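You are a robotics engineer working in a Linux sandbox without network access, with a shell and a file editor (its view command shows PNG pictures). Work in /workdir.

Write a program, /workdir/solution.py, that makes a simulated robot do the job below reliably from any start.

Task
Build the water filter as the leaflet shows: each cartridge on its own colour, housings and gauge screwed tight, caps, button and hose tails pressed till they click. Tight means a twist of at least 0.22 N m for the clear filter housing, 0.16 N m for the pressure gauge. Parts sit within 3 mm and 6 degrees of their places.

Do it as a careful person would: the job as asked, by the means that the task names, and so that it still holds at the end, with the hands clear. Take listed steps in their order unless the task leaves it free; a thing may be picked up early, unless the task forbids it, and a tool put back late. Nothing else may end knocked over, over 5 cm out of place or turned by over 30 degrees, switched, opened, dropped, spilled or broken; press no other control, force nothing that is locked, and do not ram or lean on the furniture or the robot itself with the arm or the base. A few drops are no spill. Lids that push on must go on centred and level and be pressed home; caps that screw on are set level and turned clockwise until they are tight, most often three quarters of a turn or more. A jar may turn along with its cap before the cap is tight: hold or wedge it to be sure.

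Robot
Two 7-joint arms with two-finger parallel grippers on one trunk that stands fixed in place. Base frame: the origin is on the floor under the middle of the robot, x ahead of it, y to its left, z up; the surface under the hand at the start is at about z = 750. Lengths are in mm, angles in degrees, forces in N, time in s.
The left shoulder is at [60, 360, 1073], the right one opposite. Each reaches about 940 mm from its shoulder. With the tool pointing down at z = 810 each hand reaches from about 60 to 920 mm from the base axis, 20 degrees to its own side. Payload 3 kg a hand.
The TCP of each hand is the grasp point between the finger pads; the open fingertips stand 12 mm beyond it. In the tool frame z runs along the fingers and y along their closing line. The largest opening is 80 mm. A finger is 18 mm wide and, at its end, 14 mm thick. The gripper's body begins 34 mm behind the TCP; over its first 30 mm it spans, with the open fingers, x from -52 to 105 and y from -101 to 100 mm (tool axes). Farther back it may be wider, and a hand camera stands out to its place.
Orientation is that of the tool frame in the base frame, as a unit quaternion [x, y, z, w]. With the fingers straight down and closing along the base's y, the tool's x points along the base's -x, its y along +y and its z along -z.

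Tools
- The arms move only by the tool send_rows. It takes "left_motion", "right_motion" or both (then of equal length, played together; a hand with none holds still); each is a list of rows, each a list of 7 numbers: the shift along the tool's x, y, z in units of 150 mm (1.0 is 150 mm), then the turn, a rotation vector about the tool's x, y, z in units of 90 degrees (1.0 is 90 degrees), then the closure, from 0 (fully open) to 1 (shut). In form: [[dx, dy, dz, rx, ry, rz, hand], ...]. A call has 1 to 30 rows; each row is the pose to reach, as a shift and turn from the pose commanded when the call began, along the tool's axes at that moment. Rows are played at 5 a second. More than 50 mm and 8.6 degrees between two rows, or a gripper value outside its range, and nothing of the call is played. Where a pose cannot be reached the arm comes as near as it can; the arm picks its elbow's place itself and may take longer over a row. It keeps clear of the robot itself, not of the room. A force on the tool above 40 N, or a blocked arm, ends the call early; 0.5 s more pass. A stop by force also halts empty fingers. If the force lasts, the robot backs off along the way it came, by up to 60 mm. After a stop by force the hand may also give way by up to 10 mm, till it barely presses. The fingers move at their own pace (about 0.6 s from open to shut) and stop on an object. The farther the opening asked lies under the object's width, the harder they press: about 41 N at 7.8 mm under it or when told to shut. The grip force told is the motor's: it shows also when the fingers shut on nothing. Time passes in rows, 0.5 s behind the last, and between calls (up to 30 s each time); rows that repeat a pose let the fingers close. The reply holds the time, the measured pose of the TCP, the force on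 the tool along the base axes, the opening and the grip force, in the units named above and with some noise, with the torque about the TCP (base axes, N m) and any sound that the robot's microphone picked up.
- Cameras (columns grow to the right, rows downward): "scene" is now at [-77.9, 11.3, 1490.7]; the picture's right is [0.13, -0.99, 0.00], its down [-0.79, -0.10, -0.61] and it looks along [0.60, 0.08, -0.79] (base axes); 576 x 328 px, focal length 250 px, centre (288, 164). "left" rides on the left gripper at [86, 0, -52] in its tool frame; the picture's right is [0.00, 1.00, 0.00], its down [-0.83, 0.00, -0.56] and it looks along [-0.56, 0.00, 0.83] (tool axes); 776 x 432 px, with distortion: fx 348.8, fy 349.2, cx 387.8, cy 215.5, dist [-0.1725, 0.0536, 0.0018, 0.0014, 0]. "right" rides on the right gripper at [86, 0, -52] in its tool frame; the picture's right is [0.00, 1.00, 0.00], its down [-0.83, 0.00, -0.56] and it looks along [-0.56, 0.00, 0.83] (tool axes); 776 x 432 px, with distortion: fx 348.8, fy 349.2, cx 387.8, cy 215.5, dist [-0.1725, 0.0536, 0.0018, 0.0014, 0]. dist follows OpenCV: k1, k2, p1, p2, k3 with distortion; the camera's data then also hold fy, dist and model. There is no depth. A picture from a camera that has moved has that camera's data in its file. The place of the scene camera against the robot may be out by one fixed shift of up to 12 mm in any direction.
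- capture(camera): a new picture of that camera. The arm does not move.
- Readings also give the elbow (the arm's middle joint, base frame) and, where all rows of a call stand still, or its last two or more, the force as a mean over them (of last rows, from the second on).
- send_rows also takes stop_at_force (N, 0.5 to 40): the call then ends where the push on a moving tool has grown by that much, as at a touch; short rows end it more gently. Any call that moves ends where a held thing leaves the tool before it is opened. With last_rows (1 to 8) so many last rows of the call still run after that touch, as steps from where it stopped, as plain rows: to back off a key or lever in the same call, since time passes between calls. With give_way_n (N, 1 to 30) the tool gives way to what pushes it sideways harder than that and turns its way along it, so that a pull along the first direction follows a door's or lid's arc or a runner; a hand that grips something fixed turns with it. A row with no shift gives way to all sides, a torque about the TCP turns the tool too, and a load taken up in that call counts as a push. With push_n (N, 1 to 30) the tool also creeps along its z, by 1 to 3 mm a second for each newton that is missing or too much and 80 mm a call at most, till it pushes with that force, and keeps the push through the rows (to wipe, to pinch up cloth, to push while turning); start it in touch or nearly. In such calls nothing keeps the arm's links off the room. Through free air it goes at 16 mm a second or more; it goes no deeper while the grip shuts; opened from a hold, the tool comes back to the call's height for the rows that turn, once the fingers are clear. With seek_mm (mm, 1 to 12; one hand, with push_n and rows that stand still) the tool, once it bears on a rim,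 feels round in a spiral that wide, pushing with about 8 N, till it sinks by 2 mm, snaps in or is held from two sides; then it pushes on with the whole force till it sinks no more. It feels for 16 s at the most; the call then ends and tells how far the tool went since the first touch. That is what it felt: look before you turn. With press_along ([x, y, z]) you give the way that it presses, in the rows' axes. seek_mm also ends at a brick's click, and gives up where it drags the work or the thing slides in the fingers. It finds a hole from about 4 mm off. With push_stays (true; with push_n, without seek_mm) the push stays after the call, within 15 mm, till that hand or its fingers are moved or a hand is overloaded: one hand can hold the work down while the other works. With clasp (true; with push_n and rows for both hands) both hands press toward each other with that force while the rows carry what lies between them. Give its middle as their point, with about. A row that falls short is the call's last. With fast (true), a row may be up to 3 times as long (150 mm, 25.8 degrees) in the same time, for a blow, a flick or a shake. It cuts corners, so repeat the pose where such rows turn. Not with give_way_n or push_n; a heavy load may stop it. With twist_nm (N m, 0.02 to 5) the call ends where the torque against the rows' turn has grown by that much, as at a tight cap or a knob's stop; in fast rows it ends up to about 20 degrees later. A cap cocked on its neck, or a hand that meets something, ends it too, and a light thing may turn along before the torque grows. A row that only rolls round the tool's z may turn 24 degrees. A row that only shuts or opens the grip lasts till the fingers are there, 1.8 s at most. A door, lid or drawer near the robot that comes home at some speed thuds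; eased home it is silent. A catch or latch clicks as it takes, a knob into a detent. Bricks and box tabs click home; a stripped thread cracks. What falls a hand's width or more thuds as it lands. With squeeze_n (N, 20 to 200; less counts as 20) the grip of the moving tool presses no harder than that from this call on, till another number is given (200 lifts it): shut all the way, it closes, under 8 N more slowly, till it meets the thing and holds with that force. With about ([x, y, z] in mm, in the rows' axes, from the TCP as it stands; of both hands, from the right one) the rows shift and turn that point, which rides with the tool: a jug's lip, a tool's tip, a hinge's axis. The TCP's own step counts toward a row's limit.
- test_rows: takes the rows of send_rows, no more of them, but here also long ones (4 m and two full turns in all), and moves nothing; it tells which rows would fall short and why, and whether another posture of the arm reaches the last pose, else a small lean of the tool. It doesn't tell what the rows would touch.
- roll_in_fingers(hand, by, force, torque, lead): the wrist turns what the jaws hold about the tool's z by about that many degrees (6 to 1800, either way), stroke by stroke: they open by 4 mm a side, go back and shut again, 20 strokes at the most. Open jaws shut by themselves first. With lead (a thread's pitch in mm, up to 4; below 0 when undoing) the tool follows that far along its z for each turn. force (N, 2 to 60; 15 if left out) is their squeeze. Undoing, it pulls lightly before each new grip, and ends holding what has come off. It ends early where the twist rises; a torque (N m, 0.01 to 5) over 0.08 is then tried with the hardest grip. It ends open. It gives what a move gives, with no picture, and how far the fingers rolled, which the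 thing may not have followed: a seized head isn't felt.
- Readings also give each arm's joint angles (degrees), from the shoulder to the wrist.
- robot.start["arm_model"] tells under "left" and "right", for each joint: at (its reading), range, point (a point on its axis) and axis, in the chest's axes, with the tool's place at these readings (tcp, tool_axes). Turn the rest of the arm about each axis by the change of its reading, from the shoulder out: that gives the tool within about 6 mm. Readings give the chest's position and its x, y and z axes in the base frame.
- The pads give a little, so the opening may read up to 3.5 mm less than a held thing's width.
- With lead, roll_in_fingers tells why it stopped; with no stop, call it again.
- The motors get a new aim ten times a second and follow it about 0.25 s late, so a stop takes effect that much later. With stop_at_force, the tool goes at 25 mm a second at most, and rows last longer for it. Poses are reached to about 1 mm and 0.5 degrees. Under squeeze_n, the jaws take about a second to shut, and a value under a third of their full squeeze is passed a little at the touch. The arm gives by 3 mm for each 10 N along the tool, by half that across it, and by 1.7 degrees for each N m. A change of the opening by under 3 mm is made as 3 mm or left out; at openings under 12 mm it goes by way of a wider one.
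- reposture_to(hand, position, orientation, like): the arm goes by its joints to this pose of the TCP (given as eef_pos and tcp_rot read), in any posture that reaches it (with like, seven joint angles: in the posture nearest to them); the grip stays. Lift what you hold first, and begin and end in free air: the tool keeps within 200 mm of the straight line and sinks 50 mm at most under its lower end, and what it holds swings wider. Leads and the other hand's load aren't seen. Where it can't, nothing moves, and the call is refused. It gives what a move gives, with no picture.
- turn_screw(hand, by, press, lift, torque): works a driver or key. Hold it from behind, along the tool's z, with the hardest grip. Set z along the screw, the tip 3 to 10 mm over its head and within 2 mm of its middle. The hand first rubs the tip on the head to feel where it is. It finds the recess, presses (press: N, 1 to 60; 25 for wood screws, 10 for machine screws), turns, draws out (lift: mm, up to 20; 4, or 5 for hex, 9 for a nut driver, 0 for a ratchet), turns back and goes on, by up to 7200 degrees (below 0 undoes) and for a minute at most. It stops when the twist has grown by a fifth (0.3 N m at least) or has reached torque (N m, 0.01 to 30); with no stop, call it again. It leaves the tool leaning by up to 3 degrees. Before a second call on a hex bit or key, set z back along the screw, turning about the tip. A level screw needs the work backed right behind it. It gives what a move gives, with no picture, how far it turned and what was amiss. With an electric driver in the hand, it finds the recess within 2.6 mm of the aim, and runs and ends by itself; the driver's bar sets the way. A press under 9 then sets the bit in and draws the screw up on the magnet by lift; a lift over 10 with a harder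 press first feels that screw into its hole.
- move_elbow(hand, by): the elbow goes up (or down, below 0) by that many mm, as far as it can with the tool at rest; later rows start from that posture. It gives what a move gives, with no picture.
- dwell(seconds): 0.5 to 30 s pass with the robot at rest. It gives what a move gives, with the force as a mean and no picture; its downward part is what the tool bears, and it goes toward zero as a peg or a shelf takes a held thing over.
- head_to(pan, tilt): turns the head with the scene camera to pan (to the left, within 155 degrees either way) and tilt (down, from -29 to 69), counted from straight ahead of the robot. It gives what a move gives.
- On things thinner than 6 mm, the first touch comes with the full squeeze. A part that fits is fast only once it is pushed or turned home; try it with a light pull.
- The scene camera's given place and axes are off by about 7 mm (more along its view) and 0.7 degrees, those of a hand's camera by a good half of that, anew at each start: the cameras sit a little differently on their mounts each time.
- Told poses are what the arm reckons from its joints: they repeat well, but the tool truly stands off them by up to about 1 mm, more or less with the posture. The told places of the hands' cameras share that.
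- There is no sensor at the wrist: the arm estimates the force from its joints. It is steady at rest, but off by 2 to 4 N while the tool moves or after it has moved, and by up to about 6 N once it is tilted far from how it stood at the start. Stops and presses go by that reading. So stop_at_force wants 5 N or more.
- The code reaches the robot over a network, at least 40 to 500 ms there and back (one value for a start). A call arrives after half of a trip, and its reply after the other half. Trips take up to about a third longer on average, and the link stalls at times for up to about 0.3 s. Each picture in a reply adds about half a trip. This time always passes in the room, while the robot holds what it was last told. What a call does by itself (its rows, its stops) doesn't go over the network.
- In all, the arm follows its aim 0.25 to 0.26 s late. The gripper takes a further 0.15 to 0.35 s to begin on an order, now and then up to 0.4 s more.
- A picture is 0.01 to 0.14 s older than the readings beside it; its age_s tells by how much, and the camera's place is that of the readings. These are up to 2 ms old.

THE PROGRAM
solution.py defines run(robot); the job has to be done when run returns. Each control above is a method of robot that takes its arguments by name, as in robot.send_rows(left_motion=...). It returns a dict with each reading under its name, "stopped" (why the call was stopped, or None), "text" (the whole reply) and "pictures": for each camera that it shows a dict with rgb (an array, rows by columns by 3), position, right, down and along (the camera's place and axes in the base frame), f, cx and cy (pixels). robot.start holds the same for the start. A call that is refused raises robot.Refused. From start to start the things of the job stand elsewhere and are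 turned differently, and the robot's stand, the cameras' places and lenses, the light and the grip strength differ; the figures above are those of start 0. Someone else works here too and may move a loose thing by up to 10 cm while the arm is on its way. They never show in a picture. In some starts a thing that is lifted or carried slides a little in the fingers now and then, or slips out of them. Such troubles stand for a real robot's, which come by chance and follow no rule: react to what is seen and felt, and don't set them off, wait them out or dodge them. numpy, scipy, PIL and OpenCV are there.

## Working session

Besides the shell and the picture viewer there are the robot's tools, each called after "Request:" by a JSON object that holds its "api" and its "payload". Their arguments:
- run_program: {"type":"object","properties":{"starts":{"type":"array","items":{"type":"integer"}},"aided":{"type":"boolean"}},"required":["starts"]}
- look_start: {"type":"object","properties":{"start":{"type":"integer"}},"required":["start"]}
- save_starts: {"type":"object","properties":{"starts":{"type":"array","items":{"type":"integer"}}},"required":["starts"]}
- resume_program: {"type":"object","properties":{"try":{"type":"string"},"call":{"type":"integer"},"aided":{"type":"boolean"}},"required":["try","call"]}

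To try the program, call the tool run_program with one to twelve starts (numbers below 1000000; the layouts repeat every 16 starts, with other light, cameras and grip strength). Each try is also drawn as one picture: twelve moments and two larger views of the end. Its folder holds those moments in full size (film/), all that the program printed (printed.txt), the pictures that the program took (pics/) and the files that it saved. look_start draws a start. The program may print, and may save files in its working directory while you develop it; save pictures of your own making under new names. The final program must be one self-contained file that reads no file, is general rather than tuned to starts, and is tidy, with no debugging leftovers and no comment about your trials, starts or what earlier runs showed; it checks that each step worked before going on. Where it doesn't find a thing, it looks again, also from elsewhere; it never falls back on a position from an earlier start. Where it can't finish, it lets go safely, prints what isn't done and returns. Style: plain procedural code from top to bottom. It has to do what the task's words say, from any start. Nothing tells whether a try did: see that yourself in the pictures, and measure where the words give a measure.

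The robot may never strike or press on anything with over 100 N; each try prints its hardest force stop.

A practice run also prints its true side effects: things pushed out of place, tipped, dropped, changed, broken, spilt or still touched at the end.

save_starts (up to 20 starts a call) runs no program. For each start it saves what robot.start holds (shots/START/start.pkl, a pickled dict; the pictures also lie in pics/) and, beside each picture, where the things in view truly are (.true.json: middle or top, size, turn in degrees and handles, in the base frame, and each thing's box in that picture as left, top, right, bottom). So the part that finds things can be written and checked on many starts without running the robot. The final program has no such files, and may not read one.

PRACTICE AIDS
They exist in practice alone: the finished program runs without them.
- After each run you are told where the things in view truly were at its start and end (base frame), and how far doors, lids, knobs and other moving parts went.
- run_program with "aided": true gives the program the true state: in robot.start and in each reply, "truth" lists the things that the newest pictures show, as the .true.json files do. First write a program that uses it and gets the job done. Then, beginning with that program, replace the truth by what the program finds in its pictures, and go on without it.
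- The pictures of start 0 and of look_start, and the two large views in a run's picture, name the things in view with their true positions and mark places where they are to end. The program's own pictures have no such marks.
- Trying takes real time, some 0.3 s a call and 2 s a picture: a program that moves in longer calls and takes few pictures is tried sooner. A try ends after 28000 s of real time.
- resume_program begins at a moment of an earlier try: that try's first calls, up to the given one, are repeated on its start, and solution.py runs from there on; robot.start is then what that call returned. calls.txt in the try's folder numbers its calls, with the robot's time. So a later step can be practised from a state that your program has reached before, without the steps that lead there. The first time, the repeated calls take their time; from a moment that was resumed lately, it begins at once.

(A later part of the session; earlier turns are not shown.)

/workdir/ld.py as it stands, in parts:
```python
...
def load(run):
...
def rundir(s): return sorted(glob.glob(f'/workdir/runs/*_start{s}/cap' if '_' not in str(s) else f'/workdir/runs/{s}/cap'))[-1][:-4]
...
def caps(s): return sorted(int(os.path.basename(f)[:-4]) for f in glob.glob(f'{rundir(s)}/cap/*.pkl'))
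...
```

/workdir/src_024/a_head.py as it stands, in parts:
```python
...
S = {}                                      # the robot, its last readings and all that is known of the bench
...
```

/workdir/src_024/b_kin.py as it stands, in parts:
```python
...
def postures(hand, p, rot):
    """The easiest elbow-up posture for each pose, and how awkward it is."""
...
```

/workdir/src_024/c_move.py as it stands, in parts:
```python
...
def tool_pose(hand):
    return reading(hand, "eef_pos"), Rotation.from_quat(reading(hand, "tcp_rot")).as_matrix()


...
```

```bash
cd /workdir; cat v/t46.txt; cat > t47.py <<'E'
from ld import *
np.set_printoptions(precision=0)
first=True
for d in sorted(glob.glob('runs/02[014]_start*')):
    run=os.path.basename(d);last={}
    for n in caps(run):
        e=pickle.load(open(f'{rundir(run)}/cap/{n}.pkl','rb'));h=e['cam'];q=np.array(e['r'][h+'_joint angles'])
        if abs(q[2])>35 and abs(last.get(h,0))<=35:
            S.update(e['S']);S['reading']=e['r'];p,rot=tool_pose(h)
            if first: print(S['arms'][h]['range'].T);first=False
            mine,c=postures(h,p,rot)
            print(run[-3:],n,h[0],p,'z',(rot[:,2]*100),'q',q,'mine',mine[0],c.round(),'elbow',np.array(e['r'][h+'_elbow']))
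        last[h]=q[2]
E
python3 t47.py
```

```text
[[-164.  -99. -164.    6. -164.  -33. -209.]
 [ 164.   99.  164.  174.  164.  179.  119.]]
160 21 r [ 564.  -86. 1056.] z [-14.   8. -99.] q [-14.  11.  42. 110.   1.  67.  58.] mine [ 26.   8.  -0. 109.   9.  68.  53.] [0.] elbow [ 189. -334. 1372.]
160 27 r [ 388. -181. 1040.] z [ -4.  21. -98.] q [-25. -43.  45. 152.  44.  68.  72.] mine [ 15. -31.   9. 154.  20.  55.  92.] [2.] elbow [ -72. -236. 1345.]
160 38 r [349. 366. 846.] z [  -0.    1. -100.] q [  47.   68.   40.   56.  -40.   68. -172.] mine [  64.   60.    8.   58.   -8.   62. -183.] [1.] elbow [ 236.  -92. 1136.]
160 88 l [ 517.    5. 1004.] z [   0.    2. -100.] q [ -4.  13.  44. 116. -12.  56. -60.] mine [ 38.  10.   0. 116.  -1.  55. -67.] [0.] elbow [ 193.  311. 1367.]
160 131 l [513.   0. 960.] z [ 28. -94.  18.] q [ -20.   29.   43.  137.  122.   73. -173.] mine [  24.   21.   -1.  139.  131.   87. -164.] [0.] elbow [ 273.  379. 1320.]
160 374 l [418.  19. 909.] z [   0.   -0. -100.] q [  6.   7.  37. 138.  -8.  36.  49.] mine [ 44.   6.  -0. 138.   0.  36.  44.] [0.] elbow [ 160.  299. 1378.]
160 397 r [553. -48. 954.] z [  -1.    1. -100.] q [ -5.  18.  39. 118. -14.  49.  27.] mine [ 32.  14.  -0. 119.   1.  48.  17.] [0.] elbow [ 222. -322. 1354.]
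160 413 r [543.  36. 955.] z [  -0.    1. -100.] q [  1.  26.  42. 108. -22.  53.  53.] mine [ 40.  20.  -0. 109.   1.  51.  39.] [0.] elbow [ 255. -302. 1329.]
160 580 r [452. -90. 920.] z [29. 96.  1.] q [ -65.   57.   74.  149.  102.   37. -185.] mine [  20.   14.   -6.  153.  121.   85. -168.] [1.] elbow [ 248. -578. 1227.]
160 587 l [453. -90. 991.] z [  -1.    1. -100.] q [ 15.  16.  36. 113. -12.  55. -50.] mine [ 49.  13.   0. 113.  -0.  54. -58.] [0.] elbow [ 195.  273. 1357.]
163 21 r [ 563.  -86. 1056.] z [-15.   9. -98.] q [-13.  11.  41. 110.   2.  68.  58.] mine [ 26.   8.  -0. 109.   9.  68.  52.] [0.] elbow [ 189. -333. 1372.]
163 27 r [ 386. -181. 1039.] z [ -4.  20. -98.] q [-24. -43.  45. 152.  44.  68.  72.] mine [ 15. -31.   9. 154.  20.  55.  91.] [2.] elbow [ -73. -237. 1345.]
163 38 r [366. 201. 835.] z [   0.    0. -100.] q [ 28.  41.  36. 105. -33.  44.  -8.] mine [ 61.  34.   0. 107.  -0.  39. -28.] [0.] elbow [ 264. -195. 1268.]
163 44 r [484.  33. 847.] z [  -1.    0. -100.] q [  7.  30.  36. 120. -28.  38. -28.] mine [ 43.  25.   0. 121.   0.  34. -47.] [0.] elbow [ 271. -286. 1311.]
163 84 r [488. 182. 859.] z [  -4.   -1. -100.] q [  21.   48.   39.   90.  -32.   56. -126.] mine [  50.   40.    1.   91.    1.   51. -144.] [0.] elbow [ 303. -214. 1236.]
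163 109 l [424.  72. 829.] z [  -0.    0. -100.] q [ -2.  18.  36. 143. -25.  25.  73.] mine [ 39.  14.  -1. 144.   0.  22.  55.] [0.] elbow [ 220.  316. 1354.]
163 128 r [479.   0. 959.] z [28. 94. 19.] q [ -41.   43.   63.  141.  116.   61. -184.] mine [  28.   18.   -3.  144.  133.   90. -166.] [0.] elbow [ 292. -463. 1279.]
163 130 l [ 479.    2. 1044.] z [  -0.    0. -100.] q [ -1.   3.  42. 120.  -2.  58. -65.] mine [ 40.   2.   0. 120.  -0.  58. -66.] [0.] elbow [ 138.  306. 1386.]
163 296 l [549.  75. 942.] z [   0.    0. -100.] q [ -4.  15.  35. 122. -12.  46.  39.] mine [ 30.  13.  -0. 123.  -0.  45.  31.] [0.] elbow [ 211.  323. 1360.]
163 313 r [547. -12. 941.] z [  -0.    1. -100.] q [  2.  21.  35. 115. -16.  48.  46.] mine [ 36.  18.  -0. 116.   1.  47.  35.] [0.] elbow [ 235. -306. 1343.]
163 329 r [554. 161. 953.] z [   0.    0. -100.] q [ 19.  43.  38.  82. -27.  64.  31.] mine [47. 37. -0. 83. -0. 61. 17.] [0.] elbow [ 293. -227. 1259.]
163 345 r [549.  74. 954.] z [  -1.    0. -100.] q [ -1.  36.  50. 100. -31.  59.   0.] mine [ 41.  25.   0. 101.   0.  54. -19.] [0.] elbow [ 289. -299. 1298.]
166 21 r [ 563.  -86. 1054.] z [-15.   8. -98.] q [-13.  11.  42. 110.   1.  68.  58.] mine [ 27.   8.  -0. 109.   9.  68.  53.] [0.] elbow [ 190. -334. 1372.]
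166 27 r [ 388. -181. 1040.] z [ -4.  21. -98.] q [-24. -43.  45. 152.  44.  68.  72.] mine [ 15. -31.   9. 154.  20.  55.  91.] [2.] elbow [ -72. -236. 1345.]
166 37 r [ 451. -110.  821.] z [ 48. -12. -87.] q [-12.  21.  44. 143. -95.  33. -50.] mine [ 34.  15.  -3. 143. -89.  20. -49.] [0.] elbow [ 236. -339. 1347.]
166 75 l [ 571.    0. 1000.] z [ 28. -94.  22.] q [ -52.   98.   89.  125.   81.    8. -179.] mine [  20.   22.    1.  130.  129.   85. -158.] [0.] elbow [ 317.  555. 1025.]
166 365 r [ 717. -119.  835.] z [  -0.   -0. -100.] q [ -8.  50.  35.  88. -34.  53. -51.] mine [ 20.  43.   0.  90.  -0.  47. -70.] [0.] elbow [ 350. -353. 1223.]
166 371 r [702. -29. 955.] z [   0.    0. -100.] q [ -1.  45.  40.  80. -30.  66. -48.] mine [ 27.  37.   0.  81.  -0.  61. -63.] [0.] elbow [ 328. -314. 1254.]
166 464 r [571.   0. 920.] z [29. 95. -9.] q [ -38.   54.   66.  123.  107.   32. -175.] mine [  21.   25.    2.  127.  124.   67. -158.] [0.] elbow [ 324. -468. 1232.]
167 21 r [ 564.  -86. 1057.] z [-15.   9. -98.] q [-10.  10.  38. 110.   3.  68.  57.] mine [ 26.   8.  -0. 109.   9.  68.  52.] [0.] elbow [ 186. -330. 1373.]
167 27 r [ 387. -182. 1040.] z [ -4.  21. -98.] q [-24. -43.  44. 152.  44.  68.  72.] mine [ 15. -31.   9. 154.  20.  55.  91.] [2.] elbow [ -72. -237. 1345.]
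167 37 r [294.  80. 821.] z [ 45.   4. -89.] q [ 14.  28.  49. 136. -86.  42. -51.] mine [ 65.  19.  -2. 138. -70.  23. -57.] [0.] elbow [ 236. -251. 1326.]
167 110 r [419. 204. 832.] z [   0.   -0. -100.] q [ 26.  46.  37.  98. -36.  48.  -8.] mine [ 57.  39.   0.  99.  -0.  42. -29.] [0.] elbow [ 286. -197. 1244.]
167 236 r [534. 116. 862.] z [  -1.   -0. -100.] q [ 12.  44.  38.  97. -33.  51.  20.] mine [45. 36.  0. 98.  0. 46.  0.] [0.] elbow [ 308. -253. 1256.]
167 285 l [552.  91. 941.] z [  -0.   -0. -100.] q [ -7.  15.  36. 124. -12.  45.  37.] mine [ 29.  12.  -0. 124.   0.  44.  28.] [0.] elbow [ 209.  329. 1362.]
167 301 l [550.   8. 942.] z [  -0.    0. -100.] q [  1.  22.  37. 114. -17.  49.  47.] mine [ 36.  18.  -0. 114.   0.  48.  36.] [0.] elbow [ 241.  307. 1340.]
167 317 l [550. -78. 942.] z [   0.   -1. -100.] q [ 11.  32.  36. 101. -22.  54.  55.] mine [ 42.  26.  -0. 102.   1.  52.  41.] [0.] elbow [ 270.  272. 1307.]
167 455 l [395. 397. 843.] z [  -0.    0. -100.] q [-45.  -5.  42. 167.  11.  17.  84.] mine [-10.  -4.   3. 167.   0.  17.  92.] [9.] elbow [ 122.  345. 1393.]
167 540 l [421.  -0. 920.] z [ 29. -96.   0.] q [ -20.   22.   47.  150.  130.   68. -179.] mine [  35.   14.   -4.  152.  136.   80. -170.] [1.] elbow [ 240.  360. 1345.]
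168 21 r [ 563.  -85. 1056.] z [-15.   9. -98.] q [-13.  11.  41. 109.   1.  68.  57.] mine [ 26.   8.  -0. 109.   9.  68.  52.] [0.] elbow [ 190. -334. 1372.]
168 27 r [ 387. -182. 1040.] z [ -4.  21. -98.] q [-24. -43.  44. 152.  44.  68.  72.] mine [ 15. -31.   9. 154.  20.  55.  91.] [2.] elbow [ -72. -237. 1345.]
168 37 r [392. -65. 836.] z [  -0.    0. -100.] q [ -3.  14.  41. 147. -24.  24.  59.] mine [ 42.  10.  -0. 148.   0.  22.  41.] [0.] elbow [ 202. -314. 1364.]
168 43 r [474.   6. 848.] z [  -1.    0. -100.] q [  3.  27.  37. 126. -27.  36.  60.] mine [ 42.  21.  -0. 127.   1.  32.  41.] [0.] elbow [ 259. -299. 1325.]
168 53 r [325. 338. 825.] z [   0.   -0. -100.] q [ 44.  61.  37.  72. -38.  60.  46.] mine [69. 53.  0. 74. -0. 53. 29.] [0.] elbow [ 245. -109. 1170.]
168 61 r [476.   0. 920.] z [ 28.  95. -15.] q [-48.  86.  65. 147. -33. -28. -70.] mine [  30.   15.   -1.  143.  131.   66. -163.] [0.] elbow [ 329. -545. 1057.]
168 137 l [457. -58. 881.] z [   0.   -1. -100.] q [  3.  28.  44. 121. -29.  41.  66.] mine [ 47.  20.  -0. 122.   1.  37.  46.] [0.] elbow [ 257.  291. 1324.]
168 164 l [494.  87. 852.] z [   0.   -0. -100.] q [-17.  24.  47. 133. -32.  34.  25.] mine [ 32.  16.   0. 135.   0.  29.   2.] [0.] elbow [ 250.  356. 1339.]
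168 376 l [ 302. -153.  824.] z [ 55.   0. -83.] q [ 27.  36.  45. 123. -84.  54. -48.] mine [ 71.  26.  -3. 124. -64.  34. -54.] [0.] elbow [ 240.  201. 1295.]
168 487 l [475.  90. 960.] z [ 29. -96.  -0.] q [ -31.   11.   44.  151.  116.   73. -165.] mine [  19.    8.   -6.  151.  119.   80. -162.] [1.] elbow [ 193.  373. 1371.]
168 562 r [420. -89. 920.] z [28. 95. 16.] q [ -26.   23.   35.  155.  113.   85. -180.] mine [  21.   19.   -8.  156.  121.   99. -174.] [3.] elbow [ 248. -398. 1337.]
169 21 r [ 564.  -87. 1055.] z [-16.   9. -98.] q [-13.  11.  42. 109.   2.  68.  58.] mine [ 26.   8.  -0. 109.   9.  68.  52.] [0.] elbow [ 190. -334. 1371.]
169 27 r [ 388. -181. 1040.] z [ -3.  20. -98.] q [-25. -43.  45. 152.  44.  68.  72.] mine [ 15. -31.   9. 154.  20.  55.  92.] [2.] elbow [ -72. -235. 1344.]
169 38 r [398. 203. 908.] z [   0.    0. -100.] q [ 25.  36.  39. 101. -28.  53.  61.] mine [ 59.  29.  -0. 102.   0.  48.  44.] [0.] elbow [ 255. -213. 1290.]
169 77 l [399. -40. 830.] z [  -0.   -0. -100.] q [  10.   26.   37.  131.  -30.   31. -111.] mine [  49.   20.    1.  132.   -0.   27. -132.] [0.] elbow [ 246.  277. 1328.]
169 84 l [ 480.   -1. 1000.] z [ 28. -94.  17.] q [ -45.   34.   70.  143.  120.   61. -178.] mine [  30.   11.   -4.  146.  133.   85. -162.] [0.] elbow [ 256.  448. 1319.]
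169 118 r [381. 262. 828.] z [   0.    0. -100.] q [  28.   55.   44.   88.  -44.   56. -166.] mine [  54.   45.   11.   90.  -11.   46. -183.] [1.] elbow [ 292. -170. 1204.]
176 21 r [ 564.  -86. 1057.] z [-15.   9. -98.] q [-11.  10.  39. 109.   2.  68.  57.] mine [ 26.   8.  -0. 109.   9.  68.  52.] [0.] elbow [ 188. -331. 1372.]
176 27 r [ 389. -182. 1041.] z [ -4.  21. -98.] q [-25. -43.  45. 152.  44.  69.  72.] mine [ 15. -31.   9. 154.  20.  55.  91.] [2.] elbow [ -71. -234. 1344.]
176 38 r [348. 367. 844.] z [  -0.   -0. -100.] q [  48.   68.   40.   55.  -40.   69. -173.] mine [  64.   61.    8.   57.   -8.   63. -184.] [1.] elbow [ 234.  -90. 1132.]
176 87 r [514.   0. 920.] z [29. 95. -8.] q [-52.  98.  70. 142. -22. -19. -88.] mine [  25.   20.    0.  137.  128.   70. -162.] [0.] elbow [ 311. -555.  998.]
176 89 l [ 515.    5. 1004.] z [  -0.   -1. -100.] q [ -6.  12.  45. 118. -10.  54. -62.] mine [ 38.   9.   0. 118.   1.  53. -69.] [0.] elbow [ 189.  314. 1369.]
176 136 l [512.   0. 960.] z [ 28. -94.  20.] q [ -55.   93.   81.  132.   96.   16. -194.] mine [  24.   22.   -1.  139.  131.   89. -165.] [0.] elbow [ 307.  572. 1044.]
176 138 r [ 511.   -3. 1044.] z [   0.   -0. -100.] q [  3.   8.  36. 115.  -6.  59. -64.] mine [ 38.   6.   0. 115.  -0.  59. -68.] [0.] elbow [ 165. -305. 1377.]
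176 376 l [417.  19. 909.] z [   0.   -0. -100.] q [  8.   7.  36. 138.  -7.  36.  48.] mine [ 44.   6.  -0. 138.  -0.  36.  43.] [0.] elbow [ 159.  298. 1378.]
176 437 r [ 661. -139.  828.] z [  -0.    0. -100.] q [-13.  42.  36. 105. -34.  44. -49.] mine [ 20.  35.   0. 106.   0.  39. -70.] [0.] elbow [ 326. -370. 1263.]
176 443 r [538. 125. 954.] z [  -0.   -1. -100.] q [ 10.  38.  44.  93. -29.  61. -28.] mine [ 45.  30.   0.  94.  -0.  57. -44.] [0.] elbow [ 289. -262. 1284.]
176 520 l [454.  89. 959.] z [ 29. -96.  -0.] q [ -25.    8.   39.  154.  118.   76. -166.] mine [  21.    6.   -7.  155.  120.   80. -163.] [2.] elbow [ 178.  358. 1377.]
176 593 r [454. -90. 919.] z [29. 96. -0.] q [ -36.   22.   47.  151.  114.   70. -174.] mine [  20.   14.   -6.  153.  120.   84. -168.] [1.] elbow [ 232. -408. 1347.]
176 600 l [454. -89. 991.] z [  -0.    0. -100.] q [ 15.  16.  36. 113. -12.  54. -50.] mine [ 49.  13.   0. 113.   0.  54. -58.] [0.] elbow [ 195.  273. 1357.]
177 21 r [ 562.  -85. 1056.] z [-15.   9. -98.] q [-14.  11.  42. 110.   1.  68.  58.] mine [ 27.   8.  -0. 110.   9.  68.  52.] [0.] elbow [ 189. -334. 1372.]
177 27 r [ 388. -181. 1040.] z [ -4.  21. -98.] q [-25. -43.  45. 152.  45.  69.  72.] mine [ 15. -31.   9. 154.  20.  55.  91.] [2.] elbow [ -72. -234. 1344.]
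177 56 l [513.  13. 833.] z [  -0.    0. -100.] q [-15.  41.  52. 119. -48.  44. -95.] mine [  37.   26.    0.  123.   -0.   32. -126.] [0.] elbow [ 314.  359. 1278.]
177 65 r [ 589.   -3. 1133.] z [  -1.    1. -100.] q [  0.  18.  39.  90. -10.  76. -66.] mine [ 34.  14.   0.  91.   1.  75. -73.] [0.] elbow [ 217. -308. 1354.]
177 112 r [586. -89. 919.] z [56. 80. 23.] q [ -62.   87.   72.  129.  106.   31. -205.] mine [  12.   29.    2.  137.  140.   92. -171.] [1.] elbow [ 280. -601. 1063.]
177 142 r [587. -90. 920.] z [56. 80. 23.] q [ -52.   62.   62.  132.  115.   53. -196.] mine [  12.   29.    2.  137.  140.   92. -171.] [1.] elbow [ 302. -547. 1187.]
177 179 r [742. -41. 853.] z [  -3.    0. -100.] q [  2.  60.  36.  68. -34.  64. -36.] mine [ 25.  53.   0.  69.   1.  59. -51.] [0.] elbow [ 364. -300. 1175.]
177 299 r [696.  59. 861.] z [  -3.   -0. -100.] q [  11.   62.   38.   63.  -35.   67. -163.] mine [  30.   55.    5.   65.   -4.   62. -175.] [0.] elbow [ 354. -252. 1166.]
177 365 r [680. -86. 955.] z [  -3.   -0. -100.] q [ -6.  36.  36.  92. -22.  62.  37.] mine [24. 30. -0. 93.  1. 59. 23.] [0.] elbow [ 302. -336. 1291.]
177 431 l [587.  90. 920.] z [ 28. -96.  -0.] q [ -41.   43.   54.  128.   98.   52. -166.] mine [  10.   26.    1.  130.  115.   79. -159.] [0.] elbow [ 293.  474. 1271.]
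177 511 l [588.  90. 920.] z [ 29. -96.   1.] q [ -65.   99.   78.  135.   25.    3. -130.] mine [   9.   27.    1.  130.  115.   80. -159.] [0.] elbow [ 263.  606. 1005.]
177 578 r [446. 323. 846.] z [   1.   -0. -100.] q [  42.   67.   35.   54.  -35.   68. -149.] mine [  59.   61.    2.   56.   -2.   63. -160.] [1.] elbow [ 262. -111. 1135.]
177 585 r [588. -90. 920.] z [57. 82. -4.] q [-57.  99.  67. 139. -32. -30. -78.] mine [  16.   21.    1.  137.  139.   71. -166.] [0.] elbow [ 290. -578.  993.]
178 21 r [ 562.  -85. 1057.] z [-15.   9. -98.] q [-14.  10.  42. 110.   2.  68.  57.] mine [ 26.   8.  -0. 109.   9.  68.  52.] [0.] elbow [ 188. -334. 1373.]
178 27 r [ 387. -181. 1040.] z [ -4.  21. -98.] q [-25. -43.  45. 152.  44.  69.  72.] mine [ 15. -31.   9. 154.  20.  55.  92.] [2.] elbow [ -72. -235. 1344.]
178 62 l [475.   0. 960.] z [ 28. -94.  21.] q [ -58.   93.   80.  137.  101.   18. -202.] mine [  28.   19.   -3.  145.  133.   92. -167.] [0.] elbow [ 298.  582. 1039.]
178 64 r [ 476.   -4. 1043.] z [   1.   -3. -100.] q [  2.   3.  40. 120.  -4.  58. -63.] mine [ 41.   2.   0. 120.  -2.  58. -65.] [0.] elbow [ 136. -305. 1386.]
178 97 r [475.  -0. 960.] z [29. 94. 19.] q [ -57.   92.   80.  137.  105.   17. -204.] mine [  28.   18.   -3.  145.  134.   90. -167.] [0.] elbow [ 299. -581. 1048.]
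178 250 l [544. -45. 877.] z [ -0. -10. -99.] q [  3.  34.  38. 111. -24.  40.  54.] mine [ 39.  27.   0. 112.   8.  37.  33.] [0.] elbow [ 286.  296. 1299.]
178 258 l [548.  94. 942.] z [  -1.   -0. -100.] q [-18.  17.  48. 124. -17.  46.  40.] mine [ 29.  11.  -0. 124.   0.  45.  29.] [0.] elbow [ 215.  347. 1360.]
178 274 l [545.   9. 941.] z [  -0.    1. -100.] q [ -6.  24.  44. 114. -22.  50.  50.] mine [ 36.  18.  -0. 115.  -0.  48.  36.] [0.] elbow [ 248.  321. 1337.]
178 371 r [420.  -0. 920.] z [29. 96. -0.] q [ -49.   55.   72.  146.  122.   41. -199.] mine [  35.   14.   -5.  152.  137.   80. -170.] [1.] elbow [ 300. -514. 1232.]
180 21 r [ 566.  -87. 1054.] z [-16.   9. -98.] q [-13.  11.  41. 109.   2.  68.  58.] mine [ 26.   9.  -0. 109.   9.  69.  52.] [0.] elbow [ 192. -334. 1370.]
< truncated lines 95-230 >
... 459 r [320. 219. 841.] z [  -0.   -0. -100.] q [ 20.  48.  52. 105. -48.  52. -90.] mine [  65.   33.    1.  108.   -0.   39. -118.] [0.] elbow [ 293. -208. 1244.]
196 467 l [ 413.  -69. 1054.] z [  -1.   -0. -100.] q [ 11.   3.  40. 118.  -2.  60. -55.] mine [ 50.   2.   0. 118.   1.  60. -57.] [0.] elbow [ 128.  293. 1385.]
197 21 r [ 564.  -86. 1057.] z [-15.   9. -98.] q [-19.  12.  48. 110.   0.  68.  58.] mine [ 26.   8.  -0. 109.   9.  68.  52.] [0.] elbow [ 192. -340. 1371.]
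197 27 r [ 388. -181. 1041.] z [ -4.  21. -98.] q [-34. -49.  51. 150.  51.  75.  67.] mine [ 15. -31.   9. 154.  20.  56.  91.] [2.] elbow [ -76. -192. 1318.]
197 37 r [330.  -6. 836.] z [   0.    0. -100.] q [-53. -31. 113. 144.  55.  36.  15.] mine [ 53.  10.  -1. 148.   0.  22.  52.] [0.] elbow [   6. -161. 1326.]
197 113 l [ 365.   24. 1044.] z [  -0.   -1. -100.] q [  5. -19.  41. 138.  15.  57. -70.] mine [ 48. -14.   0. 139.   0.  55. -59.] [0.] elbow [  12.  311. 1392.]
197 221 r [458. 152. 864.] z [  -0.    0. -100.] q [ 17.  41.  40. 103. -33.  49.  12.] mine [ 52.  32.   0. 105.   0.  43.  -8.] [0.] elbow [ 288. -237. 1272.]
197 248 l [ 353. -264.  844.] z [  -0.   -0. -100.] q [-75. -56. 128.  90.  50.  59.  38.] mine [66. 41. -2. 94.  2. 46. 64.] [0.] elbow [  46.   62. 1205.]
197 277 r [528. -42. 874.] z [   0.   -0. -100.] q [ -8.  26.  42. 123. -28.  40.  53.] mine [ 34.  20.  -0. 124.  -0.  36.  34.] [0.] elbow [ 262. -331. 1328.]
197 393 r [528. -42. 954.] z [   1.   -0. -100.] q [-19.  19.  55. 122. -22.  49.  64.] mine [ 35.  11.  -0. 123.  -0.  46.  50.] [0.] elbow [ 224. -344. 1355.]
197 480 l [429. 405. 843.] z [  -0.   -0. -100.] q [-65.   1.  58. 161.  -2.  18.  97.] mine [ -7.   1.  -0. 161.   1.  19.  95.] [5.] elbow [ 144.  376. 1388.]
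199 21 r [ 564.  -86. 1053.] z [-15.   8. -99.] q [-19.  12.  48. 110.  -1.  68.  59.] mine [ 26.   8.  -0. 109.   9.  68.  52.] [0.] elbow [ 194. -341. 1370.]
199 27 r [ 387. -181. 1040.] z [ -4.  20. -98.] q [-33. -50.  51. 151.  51.  75.  67.] mine [ 15. -31.   9. 154.  20.  55.  91.] [2.] elbow [ -78. -193. 1317.]
199 50 l [ 370. -185.  836.] z [   0.    0. -100.] q [ 19.  44.  44. 108. -42.  47.  86.] mine [ 62.  32.  -1. 110.   1.  38.  60.] [0.] elbow [ 287.  220. 1262.]
199 66 r [348. 254. 832.] z [  -1.   -0. -100.] q [-75. -55. 130.  93.  50.  56.  33.] mine [66. 40. -1. 96.  2. 44. 59.] [0.] elbow [  44.  -63. 1209.]
199 138 r [ 354.   67. 1044.] z [   0.   -0. -100.] q [ 11.  -4.  44. 127.   4.  57. -53.] mine [ 55.  -3.   0. 127.  -0.  57. -51.] [0.] elbow [  83. -297. 1393.]
199 168 l [392. 115. 844.] z [   0.    0. -100.] q [ -1.   6.  35. 154. -10.  21. -18.] mine [ 36.   5.   0. 154.  -0.  21. -26.] [2.] elbow [ 163.  314. 1380.]
199 176 r [ 412.   70. 1096.] z [   0.   -0. -100.] q [  2.   0.  49. 114.  -0.  65. -56.] mine [ 51.   0.   0. 114.  -0.  65. -56.] [0.] elbow [ 114. -296. 1389.]
199 204 l [384.  25. 843.] z [  -0.    0. -100.] q [-76. -22. 126. 142.  36.  30.  20.] mine [ 46.  12.  -0. 144.   0.  25.  46.] [0.] elbow [  84.  187. 1349.]
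199 289 r [532. 115. 861.] z [  -1.   -0. -100.] q [ 13.  44.  38.  97. -33.  51.  19.] mine [45. 36.  0. 99.  0. 46. -0.] [0.] elbow [ 308. -253. 1257.]
199 467 r [551. -79. 954.] z [  -0.   -1. -100.] q [ -9.  15.  40. 122. -13.  48. -36.] mine [ 30.  12.   0. 122.  -0.  47. -45.] [0.] elbow [ 209. -330. 1362.]
199 482 r [ 551.   94. 1084.] z [  -0.   -1. -100.] q [  8.  28.  44.  86. -20.  74. -36.] mine [ 43.  22.   0.  87.  -1.  72. -47.] [0.] elbow [ 250. -276. 1325.]
199 551 r [ 354.  -19. 1053.] z [   0.   -0. -100.] q [ 12. -19.  35. 138.  12.  58. -67.] mine [ 49. -16.   0. 139.  -0.  57. -57.] [0.] elbow [  11. -322. 1394.]
201 21 r [ 564.  -87. 1058.] z [-15.   9. -98.] q [-20.  12.  49. 110.  -0.  68.  59.] mine [ 26.   8.  -0. 109.   9.  68.  52.] [0.] elbow [ 192. -342. 1371.]
201 27 r [ 388. -181. 1040.] z [ -4.  20. -98.] q [-33. -50.  51. 151.  51.  75.  67.] mine [ 15. -31.   9. 154.  20.  55.  91.] [2.] elbow [ -77. -193. 1318.]
201 37 r [398. 203. 909.] z [  -0.    0. -100.] q [-74. -47. 123.  99.  45.  60.  18.] mine [ 59.  29.  -0. 102.   0.  49.  44.] [0.] elbow [  53.  -91. 1258.]
201 135 r [347. 288. 828.] z [ 32. -33. -89.] q [ 38.  74.  62.  67. -79.  94. -35.] mine [ 72.  54.  -1.  71. -25.  70. -50.] [0.] elbow [ 263. -109. 1125.]
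201 226 l [266.  52. 813.] z [ 61.  35. -71.] q [ 31.  18.  39. 149. -72.  59. -18.] mine [ 68.  13.   2. 150. -66.  50. -21.] [1.] elbow [ 168.  235. 1355.]
201 239 r [527. -90. 843.] z [   9.   -5. -100.] q [-18.  30.  46. 128. -47.  36.  94.] mine [ 33.  20.  -3. 131.  -9.  26.  69.] [0.] elbow [ 274. -365. 1320.]
201 378 l [ 455. -176.  841.] z [   0.    0. -100.] q [ 17.  48.  43.  98. -41.  51. -56.] mine [ 53.  37.   0. 100.  -0.  43. -80.] [0.] elbow [ 307.  227. 1240.]
201 389 l [ 375. -187.  843.] z [   0.   -0. -100.] q [ 22.  41.  41. 107. -37.  46. -37.] mine [ 60.  32.   0. 109.  -0.  39. -60.] [0.] elbow [ 277.  215. 1269.]
201 427 l [554. 112. 941.] z [   0.    0. -100.] q [-17.  15.  44. 125. -14.  45.  52.] mine [ 27.  11.  -0. 126.   0.  44.  41.] [0.] elbow [ 208.  344. 1364.]
201 497 r [433. -62. 833.] z [  -0.   -0. -100.] q [-13.  22.  47. 140. -35.  29.  63.] mine [ 39.  15.  -0. 142.  -0.  24.  39.] [0.] elbow [ 242. -339. 1343.]
201 503 r [555. 198. 954.] z [   0.    0. -100.] q [ 22.  51.  42.  71. -33.  70.  64.] mine [49. 43. -1. 72.  0. 65. 48.] [0.] elbow [ 304. -205. 1226.]
201 519 r [554. 114. 953.] z [  -0.   -0. -100.] q [  8.  39.  44.  92. -30.  62.  76.] mine [45. 31. -1. 93.  1. 57. 58.] [0.] elbow [ 295. -267. 1280.]
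201 547 r [554.  28. 955.] z [  -0.    0. -100.] q [  2.  26.  40. 108. -21.  54.  51.] mine [ 38.  21.  -0. 108.   0.  51.  38.] [0.] elbow [ 256. -301. 1328.]
201 697 l [441. 391. 846.] z [   0.   -1. -100.] q [  31.    1.  -35.  160.    3.   20. -198.] mine [  -6.    1.    1.  160.    1.   20. -197.] [9.] elbow [ 148.  363. 1388.]
202 21 r [ 564.  -85. 1057.] z [-15.   9. -98.] q [-20.  12.  49. 109.  -1.  68.  59.] mine [ 26.   8.  -0. 109.   9.  68.  52.] [0.] elbow [ 194. -342. 1370.]
202 27 r [ 388. -181. 1041.] z [ -4.  21. -98.] q [-34. -49.  51. 151.  51.  75.  67.] mine [ 15. -31.   9. 154.  20.  55.  91.] [2.] elbow [ -76. -193. 1318.]
202 126 r [ 467. -111.  844.] z [  -0.    1. -100.] q [-24.  22.  52. 140. -34.  30. 101.] mine [ 34.  13.  -3. 142.   2.  25.  75.] [0.] elbow [ 237. -369. 1347.]
202 363 r [474. -65. 835.] z [   0.   -0. -100.] q [ -2.  22.  35. 135. -27.  29.  55.] mine [ 36.  18.  -0. 136.  -0.  26.  36.] [0.] elbow [ 244. -320. 1340.]
202 379 r [481. 314. 846.] z [  -0.    0. -100.] q [ 41.  72.  40.  46. -39.  72. -26.] mine [ 58.  65.   0.  48.   0.  66. -38.] [3.] elbow [ 268. -112. 1112.]
203 21 r [ 565.  -87. 1056.] z [-15.   9. -98.] q [-20.  12.  49. 109.  -0.  68.  59.] mine [ 26.   8.  -0. 109.   9.  68.  52.] [0.] elbow [ 194. -343. 1370.]
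203 27 r [ 388. -181. 1040.] z [ -4.  20. -98.] q [-34. -49.  51. 150.  51.  75.  67.] mine [ 15. -31.   9. 154.  20.  55.  91.] [2.] elbow [ -76. -193. 1318.]
203 39 l [ 589.   58. 1054.] z [-10. -14. -98.] q [ -8.  15.  38. 105.   1.  64.  84.] mine [ 28.  12.  -1. 105.  11.  65.  77.] [0.] elbow [ 210.  329. 1362.]
203 45 l [ 418.  182. 1040.] z [  6. -20. -98.] q [-30. -42.  50. 150.  48.  63.  94.] mine [ -3. -30.  26. 152.  29.  52. 108.] [10.] elbow [ -59.  219. 1342.]
203 56 r [ 588.  -57. 1056.] z [-10.  14. -98.] q [-20.  18.  52. 105.  -5.  64.  88.] mine [ 28.  12.  -1. 105.  11.  65.  77.] [0.] elbow [ 221. -350. 1357.]
203 62 r [ 418. -182. 1040.] z [  5.  20. -98.] q [-42. -54.  58. 149.  58.  74.  87.] mine [ -3. -30.  26. 152.  29.  52. 108.] [10.] elbow [ -63. -155. 1295.]
203 73 l [ 363. -111.  837.] z [   0.   -0. -100.] q [-76. -34. 134. 123.  40.  39. -30.] mine [ 57.  24.   0. 125.  -0.  31.  -3.] [0.] elbow [  61.  126. 1301.]
203 103 r [444. -45. 831.] z [   0.   -0. -100.] q [ -5.  24.  41. 136. -32.  30. -28.] mine [ 39.  17.   0. 138.  -0.  25. -51.] [0.] elbow [ 247. -323. 1338.]
203 123 l [ 625. -206.  861.] z [   0.   -0. -100.] q [  30.   71.   36.   43.  -36.   73. -140.] mine [  45.   66.    1.   44.   -1.   69. -150.] [5.] elbow [ 312.  156. 1112.]
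203 162 r [ 406.   66. 1044.] z [  -1.    0. -100.] q [ 10.   2.  41. 120.  -1.  58. -55.] mine [ 51.   2.   0. 120.   1.  58. -56.] [0.] elbow [ 124. -293. 1386.]
203 215 l [399.  23. 842.] z [ 17.  21. -96.] q [  2.  20.  44. 137. -49.  41. -44.] mine [ 47.  14.   0. 139. -30.  33. -57.] [0.] elbow [ 224.  296. 1348.]
203 238 l [401. -65. 843.] z [   0.    0. -100.] q [  8.  29.  42. 127. -33.  36.  44.] mine [ 51.  21.  -0. 128.   0.  31.  22.] [0.] elbow [ 257.  277. 1320.]
203 381 l [612.  74. 909.] z [   0.    0. -100.] q [ -7.  29.  37. 110. -24.  48.  43.] mine [ 28.  24.  -0. 111.  -0.  45.  28.] [0.] elbow [ 277.  337. 1316.]
203 387 l [ 560. -101.  941.] z [  -0.    0. -100.] q [ 12.  37.  38.  94. -25.  58.  57.] mine [43. 30. -0. 95.  0. 55. 42.] [0.] elbow [ 286.  262. 1288.]
203 403 l [557. -16. 941.] z [   0.   -0. -100.] q [  1.  27.  40. 109. -21.  51.  51.] mine [ 37.  21.  -0. 110.   0.  49.  37.] [0.] elbow [ 258.  305. 1327.]
203 474 r [ 468.   67. 1053.] z [  -0.    1. -100.] q [ 10.  10.  38. 111.  -7.  61. -55.] mine [ 46.   8.   0. 111.   0.  61. -60.] [0.] elbow [ 170. -289. 1372.]
203 642 r [ 465.   69. 1052.] z [  -0.   -0. -100.] q [ 10.  10.  38. 111.  -7.  61. -55.] mine [ 47.   8.   0. 111.   0.  61. -60.] [0.] elbow [ 169. -288. 1372.]
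204 21 r [ 564.  -87. 1056.] z [-15.   9. -99.] q [-19.  12.  47. 110.   0.  67.  59.] mine [ 26.   8.  -0. 110.   9.  68.  52.] [0.] elbow [ 192. -340. 1371.]
204 27 r [ 387. -181. 1040.] z [ -4.  21. -98.] q [-33. -49.  51. 151.  51.  75.  67.] mine [ 15. -31.   9. 154.  20.  55.  91.] [2.] elbow [ -78. -193. 1318.]
204 65 r [385. 190. 836.] z [   0.   -0. -100.] q [   9.   56.   59.  103.  -58.   57. -148.] mine [  52.   34.    7.  107.   -7.   39. -176.] [0.] elbow [ 332. -246. 1214.]
204 146 r [ 468. -178.  833.] z [   0.    0. -100.] q [-30.  18.  48. 146. -33.  26.  92.] mine [ 26.  11.  -2. 147.   1.  22.  68.] [0.] elbow [ 221. -381. 1356.]
204 154 l [ 421.   25. 1044.] z [  -1.    0. -100.] q [ -8. -11.  49. 131.  10.  57. -72.] mine [ 43.  -7.   0. 131.   0.  57. -64.] [0.] elbow [  59.  297. 1393.]
204 186 l [ 368. -212. 1005.] z [ 27.   7. -96.] q [ 22.  29.  51. 101. -43.  65. -75.] mine [ 65.  20.   0. 103. -19.  56. -89.] [0.] elbow [ 221.  225. 1323.]
204 204 l [ 368. -212. 1006.] z [ 26.   7. -96.] q [ 26.  27.  46. 101. -39.  64. -78.] mine [ 65.  20.   0. 103. -19.  56. -89.] [0.] elbow [ 210.  221. 1328.]
204 212 r [ 336. -208.  835.] z [ -5. -20. -98.] q [ -4.  -4.  36. 165. -13.  27. -32.] mine [ 30.  -3.   0. 165. -18.  27. -29.] [7.] elbow [ 109. -316. 1393.]
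204 215 l [ 330. -221.  836.] z [   0.   -0. -100.] q [-67. -53. 125. 103.  53.  54.  34.] mine [ 67.  34.  -2. 107.   1.  39.  64.] [0.] elbow [  13.   76. 1227.]
204 350 l [557. 101. 941.] z [  -0.   -0. -100.] q [-13.  16.  42. 124. -14.  46.  38.] mine [ 28.  12.  -0. 124.   0.  44.  28.] [0.] elbow [ 214.  340. 1360.]
204 366 l [558.  18. 942.] z [   0.    0. -100.] q [ -3.  23.  40. 114. -20.  50.  47.] mine [ 35.  18.  -0. 114.   0.  48.  34.] [0.] elbow [ 246.  317. 1338.]
204 382 l [560. -68. 940.] z [   0.   -0. -100.] q [  7.  33.  39. 100. -25.  55.  56.] mine [ 41.  27.  -0. 101.  -0.  52.  41.] [0.] elbow [ 279.  282. 1302.]
204 399 r [ 567. -179. 1006.] z [-28.   0. -96.] q [-19.  14.  39. 112.  -3.  72.  22.] mine [ 18.  11.  -0. 112.   5.  73.  15.] [0.] elbow [ 207. -355. 1365.]
204 619 r [ 363.  -20. 1038.] z [  -0.    1. -100.] q [ 12. -17.  36. 139.  12.  56. -68.] mine [ 48. -14.   0. 139.   0.  55. -59.] [0.] elbow [  25. -318. 1395.]
206 21 r [ 563.  -85. 1056.] z [-15.   9. -98.] q [-18.  12.  48. 110.   0.  68.  58.] mine [ 27.   8.  -0. 110.   9.  68.  52.] [0.] elbow [ 192. -340. 1371.]
206 27 r [ 389. -181. 1040.] z [ -4.  21. -98.] q [-34. -49.  52. 150.  51.  75.  67.] mine [ 15. -31.   9. 154.  20.  56.  91.] [2.] elbow [ -75. -192. 1318.]
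206 37 r [374.  47. 836.] z [  -0.   -0. -100.] q [-66. -36. 122. 131.  51.  40.  18.] mine [ 53.  18.  -1. 135.   1.  27.  52.] [0.] elbow [  35. -129. 1302.]
206 258 l [ 348. -226.  844.] z [  -0.   -0. -100.] q [-70. -52. 126. 100.  51.  55.  35.] mine [ 65.  35.  -2. 104.   2.  41.  63.] [0.] elbow [  29.   74. 1227.]
206 308 r [383. 267. 908.] z [   0.    0. -100.] q [-77. -54. 125.  86.  46.  65.  39.] mine [64. 37. -1. 89.  1. 54. 62.] [0.] elbow [  63.  -70. 1223.]
206 573 l [ 362.  -71. 1036.] z [   0.   -0. -100.] q [ 11.  -2.  43. 126.   2.  56. -53.] mine [ 55.  -1.   0. 126.  -0.  56. -52.] [0.] elbow [  97.  295. 1391.]
206 587 l [498. -23. 966.] z [  -0.   -0. -100.] q [  6.  16.  36. 118. -12.  50. -26.] mine [ 41.  13.   0. 118.   0.  49. -34.] [0.] elbow [ 203.  295. 1359.]
207 21 r [ 564.  -86. 1055.] z [-16.   9. -98.] q [-18.  12.  47. 109.  -0.  68.  59.] mine [ 26.   9.  -0. 109.   9.  69.  52.] [0.] elbow [ 195. -341. 1370.]
207 27 r [ 388. -182. 1040.] z [ -4.  21. -98.] q [-34. -50.  51. 151.  51.  75.  67.] mine [ 15. -31.   9. 154.  20.  55.  91.] [2.] elbow [ -77. -191. 1316.]
207 39 l [ 591.   59. 1055.] z [-10. -14. -99.] q [-11.  16.  41. 105.  -1.  64.  85.] mine [ 28.  12.  -2. 105.  11.  65.  77.] [0.] elbow [ 214.  334. 1360.]
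207 45 l [ 419.  183. 1039.] z [  5. -20. -98.] q [-32. -44.  52. 150.  50.  65.  92.] mine [ -3. -30.  25. 152.  29.  52. 108.] [9.] elbow [ -59.  207. 1336.]
207 56 r [ 591.  -58. 1057.] z [-10.  15. -98.] q [-21.  19.  53. 105.  -6.  64.  88.] mine [ 28.  12.  -1. 105.  11.  65.  77.] [0.] elbow [ 223. -352. 1356.]
207 62 r [ 418. -182. 1040.] z [  5.  20. -98.] q [-42. -54.  58. 149.  58.  74.  86.] mine [ -3. -30.  26. 152.  29.  52. 108.] [9.] elbow [ -63. -154. 1294.]
207 72 r [ 526. -268.  835.] z [  -0.    0. -100.] q [-29.  18.  37. 141. -25.  26.  29.] mine [ 11.  14.  -0. 142.   0.  24.  11.] [0.] elbow [ 224. -395. 1353.]
207 78 r [ 569. -142.  847.] z [   0.    0. -100.] q [-14.  27.  36. 125. -27.  35.  42.] mine [ 23.  22.  -0. 127.   0.  32.  23.] [0.] elbow [ 268. -361. 1325.]
207 350 l [552. 161. 908.] z [   0.    0. -100.] q [-16.  14.  38. 131. -14.  39.  32.] mine [ 22.  11.  -0. 131.  -0.  38.  22.] [0.] elbow [ 209.  351. 1363.]
207 356 l [528. -78. 942.] z [  -1.   -1. -100.] q [  8.  30.  40. 104. -23.  54.  57.] mine [ 43.  24.  -0. 105.   1.  51.  42.] [0.] elbow [ 264.  279. 1315.]
207 417 l [ 369. -220.  833.] z [   0.    0. -100.] q [-73. -54. 127.  99.  52.  55.  48.] mine [ 65.  37.  -4. 102.   3.  41.  75.] [0.] elbow [  42.   68. 1219.]
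207 588 r [ 414.   69. 1035.] z [   0.    0. -100.] q [ 12.   4.  40. 120.  -3.  57. -54.] mine [ 50.   3.   0. 120.  -0.  57. -56.] [0.] elbow [ 135. -291. 1383.]
```

```bash
cd /workdir; cat v/t46.txt; cat > solution.py <<'E'
def run(robot):
    show=lambda r: print(r["clock"], r["right_joint angles"], r["right_elbow"], r["right_eef_pos"], r["stopped"], r["text"].splitlines()[-1][:150])
    show(robot.start)
    for by in (300, 300, -60, 300):
        try: show(robot.move_elbow(hand="right", by=by))
        except robot.Refused as e: print("refused", e)
E
head -70 runs/024_start199/calls.txt | tail -7 | cut -c1-120
```

```text
64 175.6 s send_rows
65 182.1 s send_rows
66 182.2 s capture
67 186.3 s send_rows
68 187.3 s send_rows
69 187.4 s capture
70 189.3 s send_rows
```

Request:
{"api": "resume_program", "payload": {"try": "024_start199", "call": 65}}

```text
start 199: the program ran to its end; ended at 188 s after 4 calls; force stops 0; side effects: none; picture: runs/025_start199/film.png
truly, at the start (base frame, mm): blue filter base middle [530.0, 10.0, 790.0], turned -90.0 degrees; red sealing ring middle [398.0, -300.0, 772.0], turned -90.0 degrees; white sediment cartridge middle [541.0, 197.0, 810.0], turned 154.0 degrees; red sealing ring middle [490.0, -300.0, 772.0], turned -90.0 degrees; black carbon cartridge middle [613.0, 224.0, 810.0], turned -163.0 degrees; red sealing ring middle [582.0, -300.0, 772.0], turned -90.0 degrees; orange resin cartridge middle [503.0, 294.0, 810.0], turned -145.0 degrees; brass hose tail middle [360.0, 256.0, 766.0], turned -177.0 degrees; pressure gauge middle [415.0, -9.0, 772.0], turned 50.0 degrees; green end cap middle [372.0, -96.0, 764.0], turned -49.0 degrees; green end cap middle [508.0, -154.0,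 764.0], turned 71.0 degrees; green end cap middle [663.0, -236.0, 757.0], turned 101.0 degrees; clear filter housing middle [396.0, 393.0, 783.0], turned 36.0 degrees; clear filter housing middle [411.0, 79.0, 785.0], turned -152.0 degrees; clear filter housing middle [641.0, 399.0, 777.0], turned 150.0 degrees; filter parts board middle [490.0, 10.0, 761.0], turned -90.0 degrees
truly, at the end (base frame, mm): blue filter base middle [530.0, 10.0, 790.0], turned -90.0 degrees; white sediment cartridge middle [541.0, 197.0, 810.0], turned 154.0 degrees; black carbon cartridge middle [613.0, 224.0, 810.0], turned -163.0 degrees; orange resin cartridge middle [503.0, 294.0, 810.0], turned -145.0 degrees; brass hose tail middle [360.0, 255.0, 766.0], turned -132.0 degrees; brass hose tail middle [418.0, 215.0, 766.0], turned -45.0 degrees; pressure gauge middle [415.0, -9.0, 772.0], turned 50.0 degrees; clear filter housing middle [396.0, 393.0, 783.0], turned 36.0 degrees; clear filter housing middle [411.0, 79.0, 785.0], turned -152.0 degrees; clear filter housing middle [641.0, 399.0, 777.0], turned 150.0 degrees; filter parts board middle [490.0, 10.0, 761.0], turned -90.0 degrees
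truly, parts that move: clothes peg jaw turns from 0 (shut) to 18 (open) degrees: -0 at the start, -0 to -0 on the way, -0 at the end
182.1 [-74.6, -55.4, 129.9, 93.2, 49.8, 56.3, 33.2] [44.0, -63.0, 1208.9] [348.3, 254.4, 831.6] None head pan, tilt: [4.6, 51.1]
183.7 [-98.9, -42.2, 161.4, 95.8, 17.9, 45.1, 49.6] [128.0, -97.0, 1255.1] [348.1, 254.9, 831.4] None head pan, tilt: [4.6, 51.1]
184.7 [-98.9, -42.2, 161.4, 95.7, 18.1, 45.1, 49.5] [128.0, -97.0, 1255.1] [348.1, 254.9, 831.3] None head pan, tilt: [4.6, 51.1]
186.6 [-71.5, -58.9, 124.9, 92.6, 55.3, 59.3, 31.1] [31.1, -59.3, 1196.1] [348.3, 254.9, 831.8] None head pan, tilt: [4.6, 51.1]
188.1 [-93.4, -43.7, 154.9, 95.4, 24.2, 46.4, 46.0] [111.2, -89.9, 1249.8] [348.2, 254.9, 831.6] None head pan, tilt: [4.6, 51.1]
```

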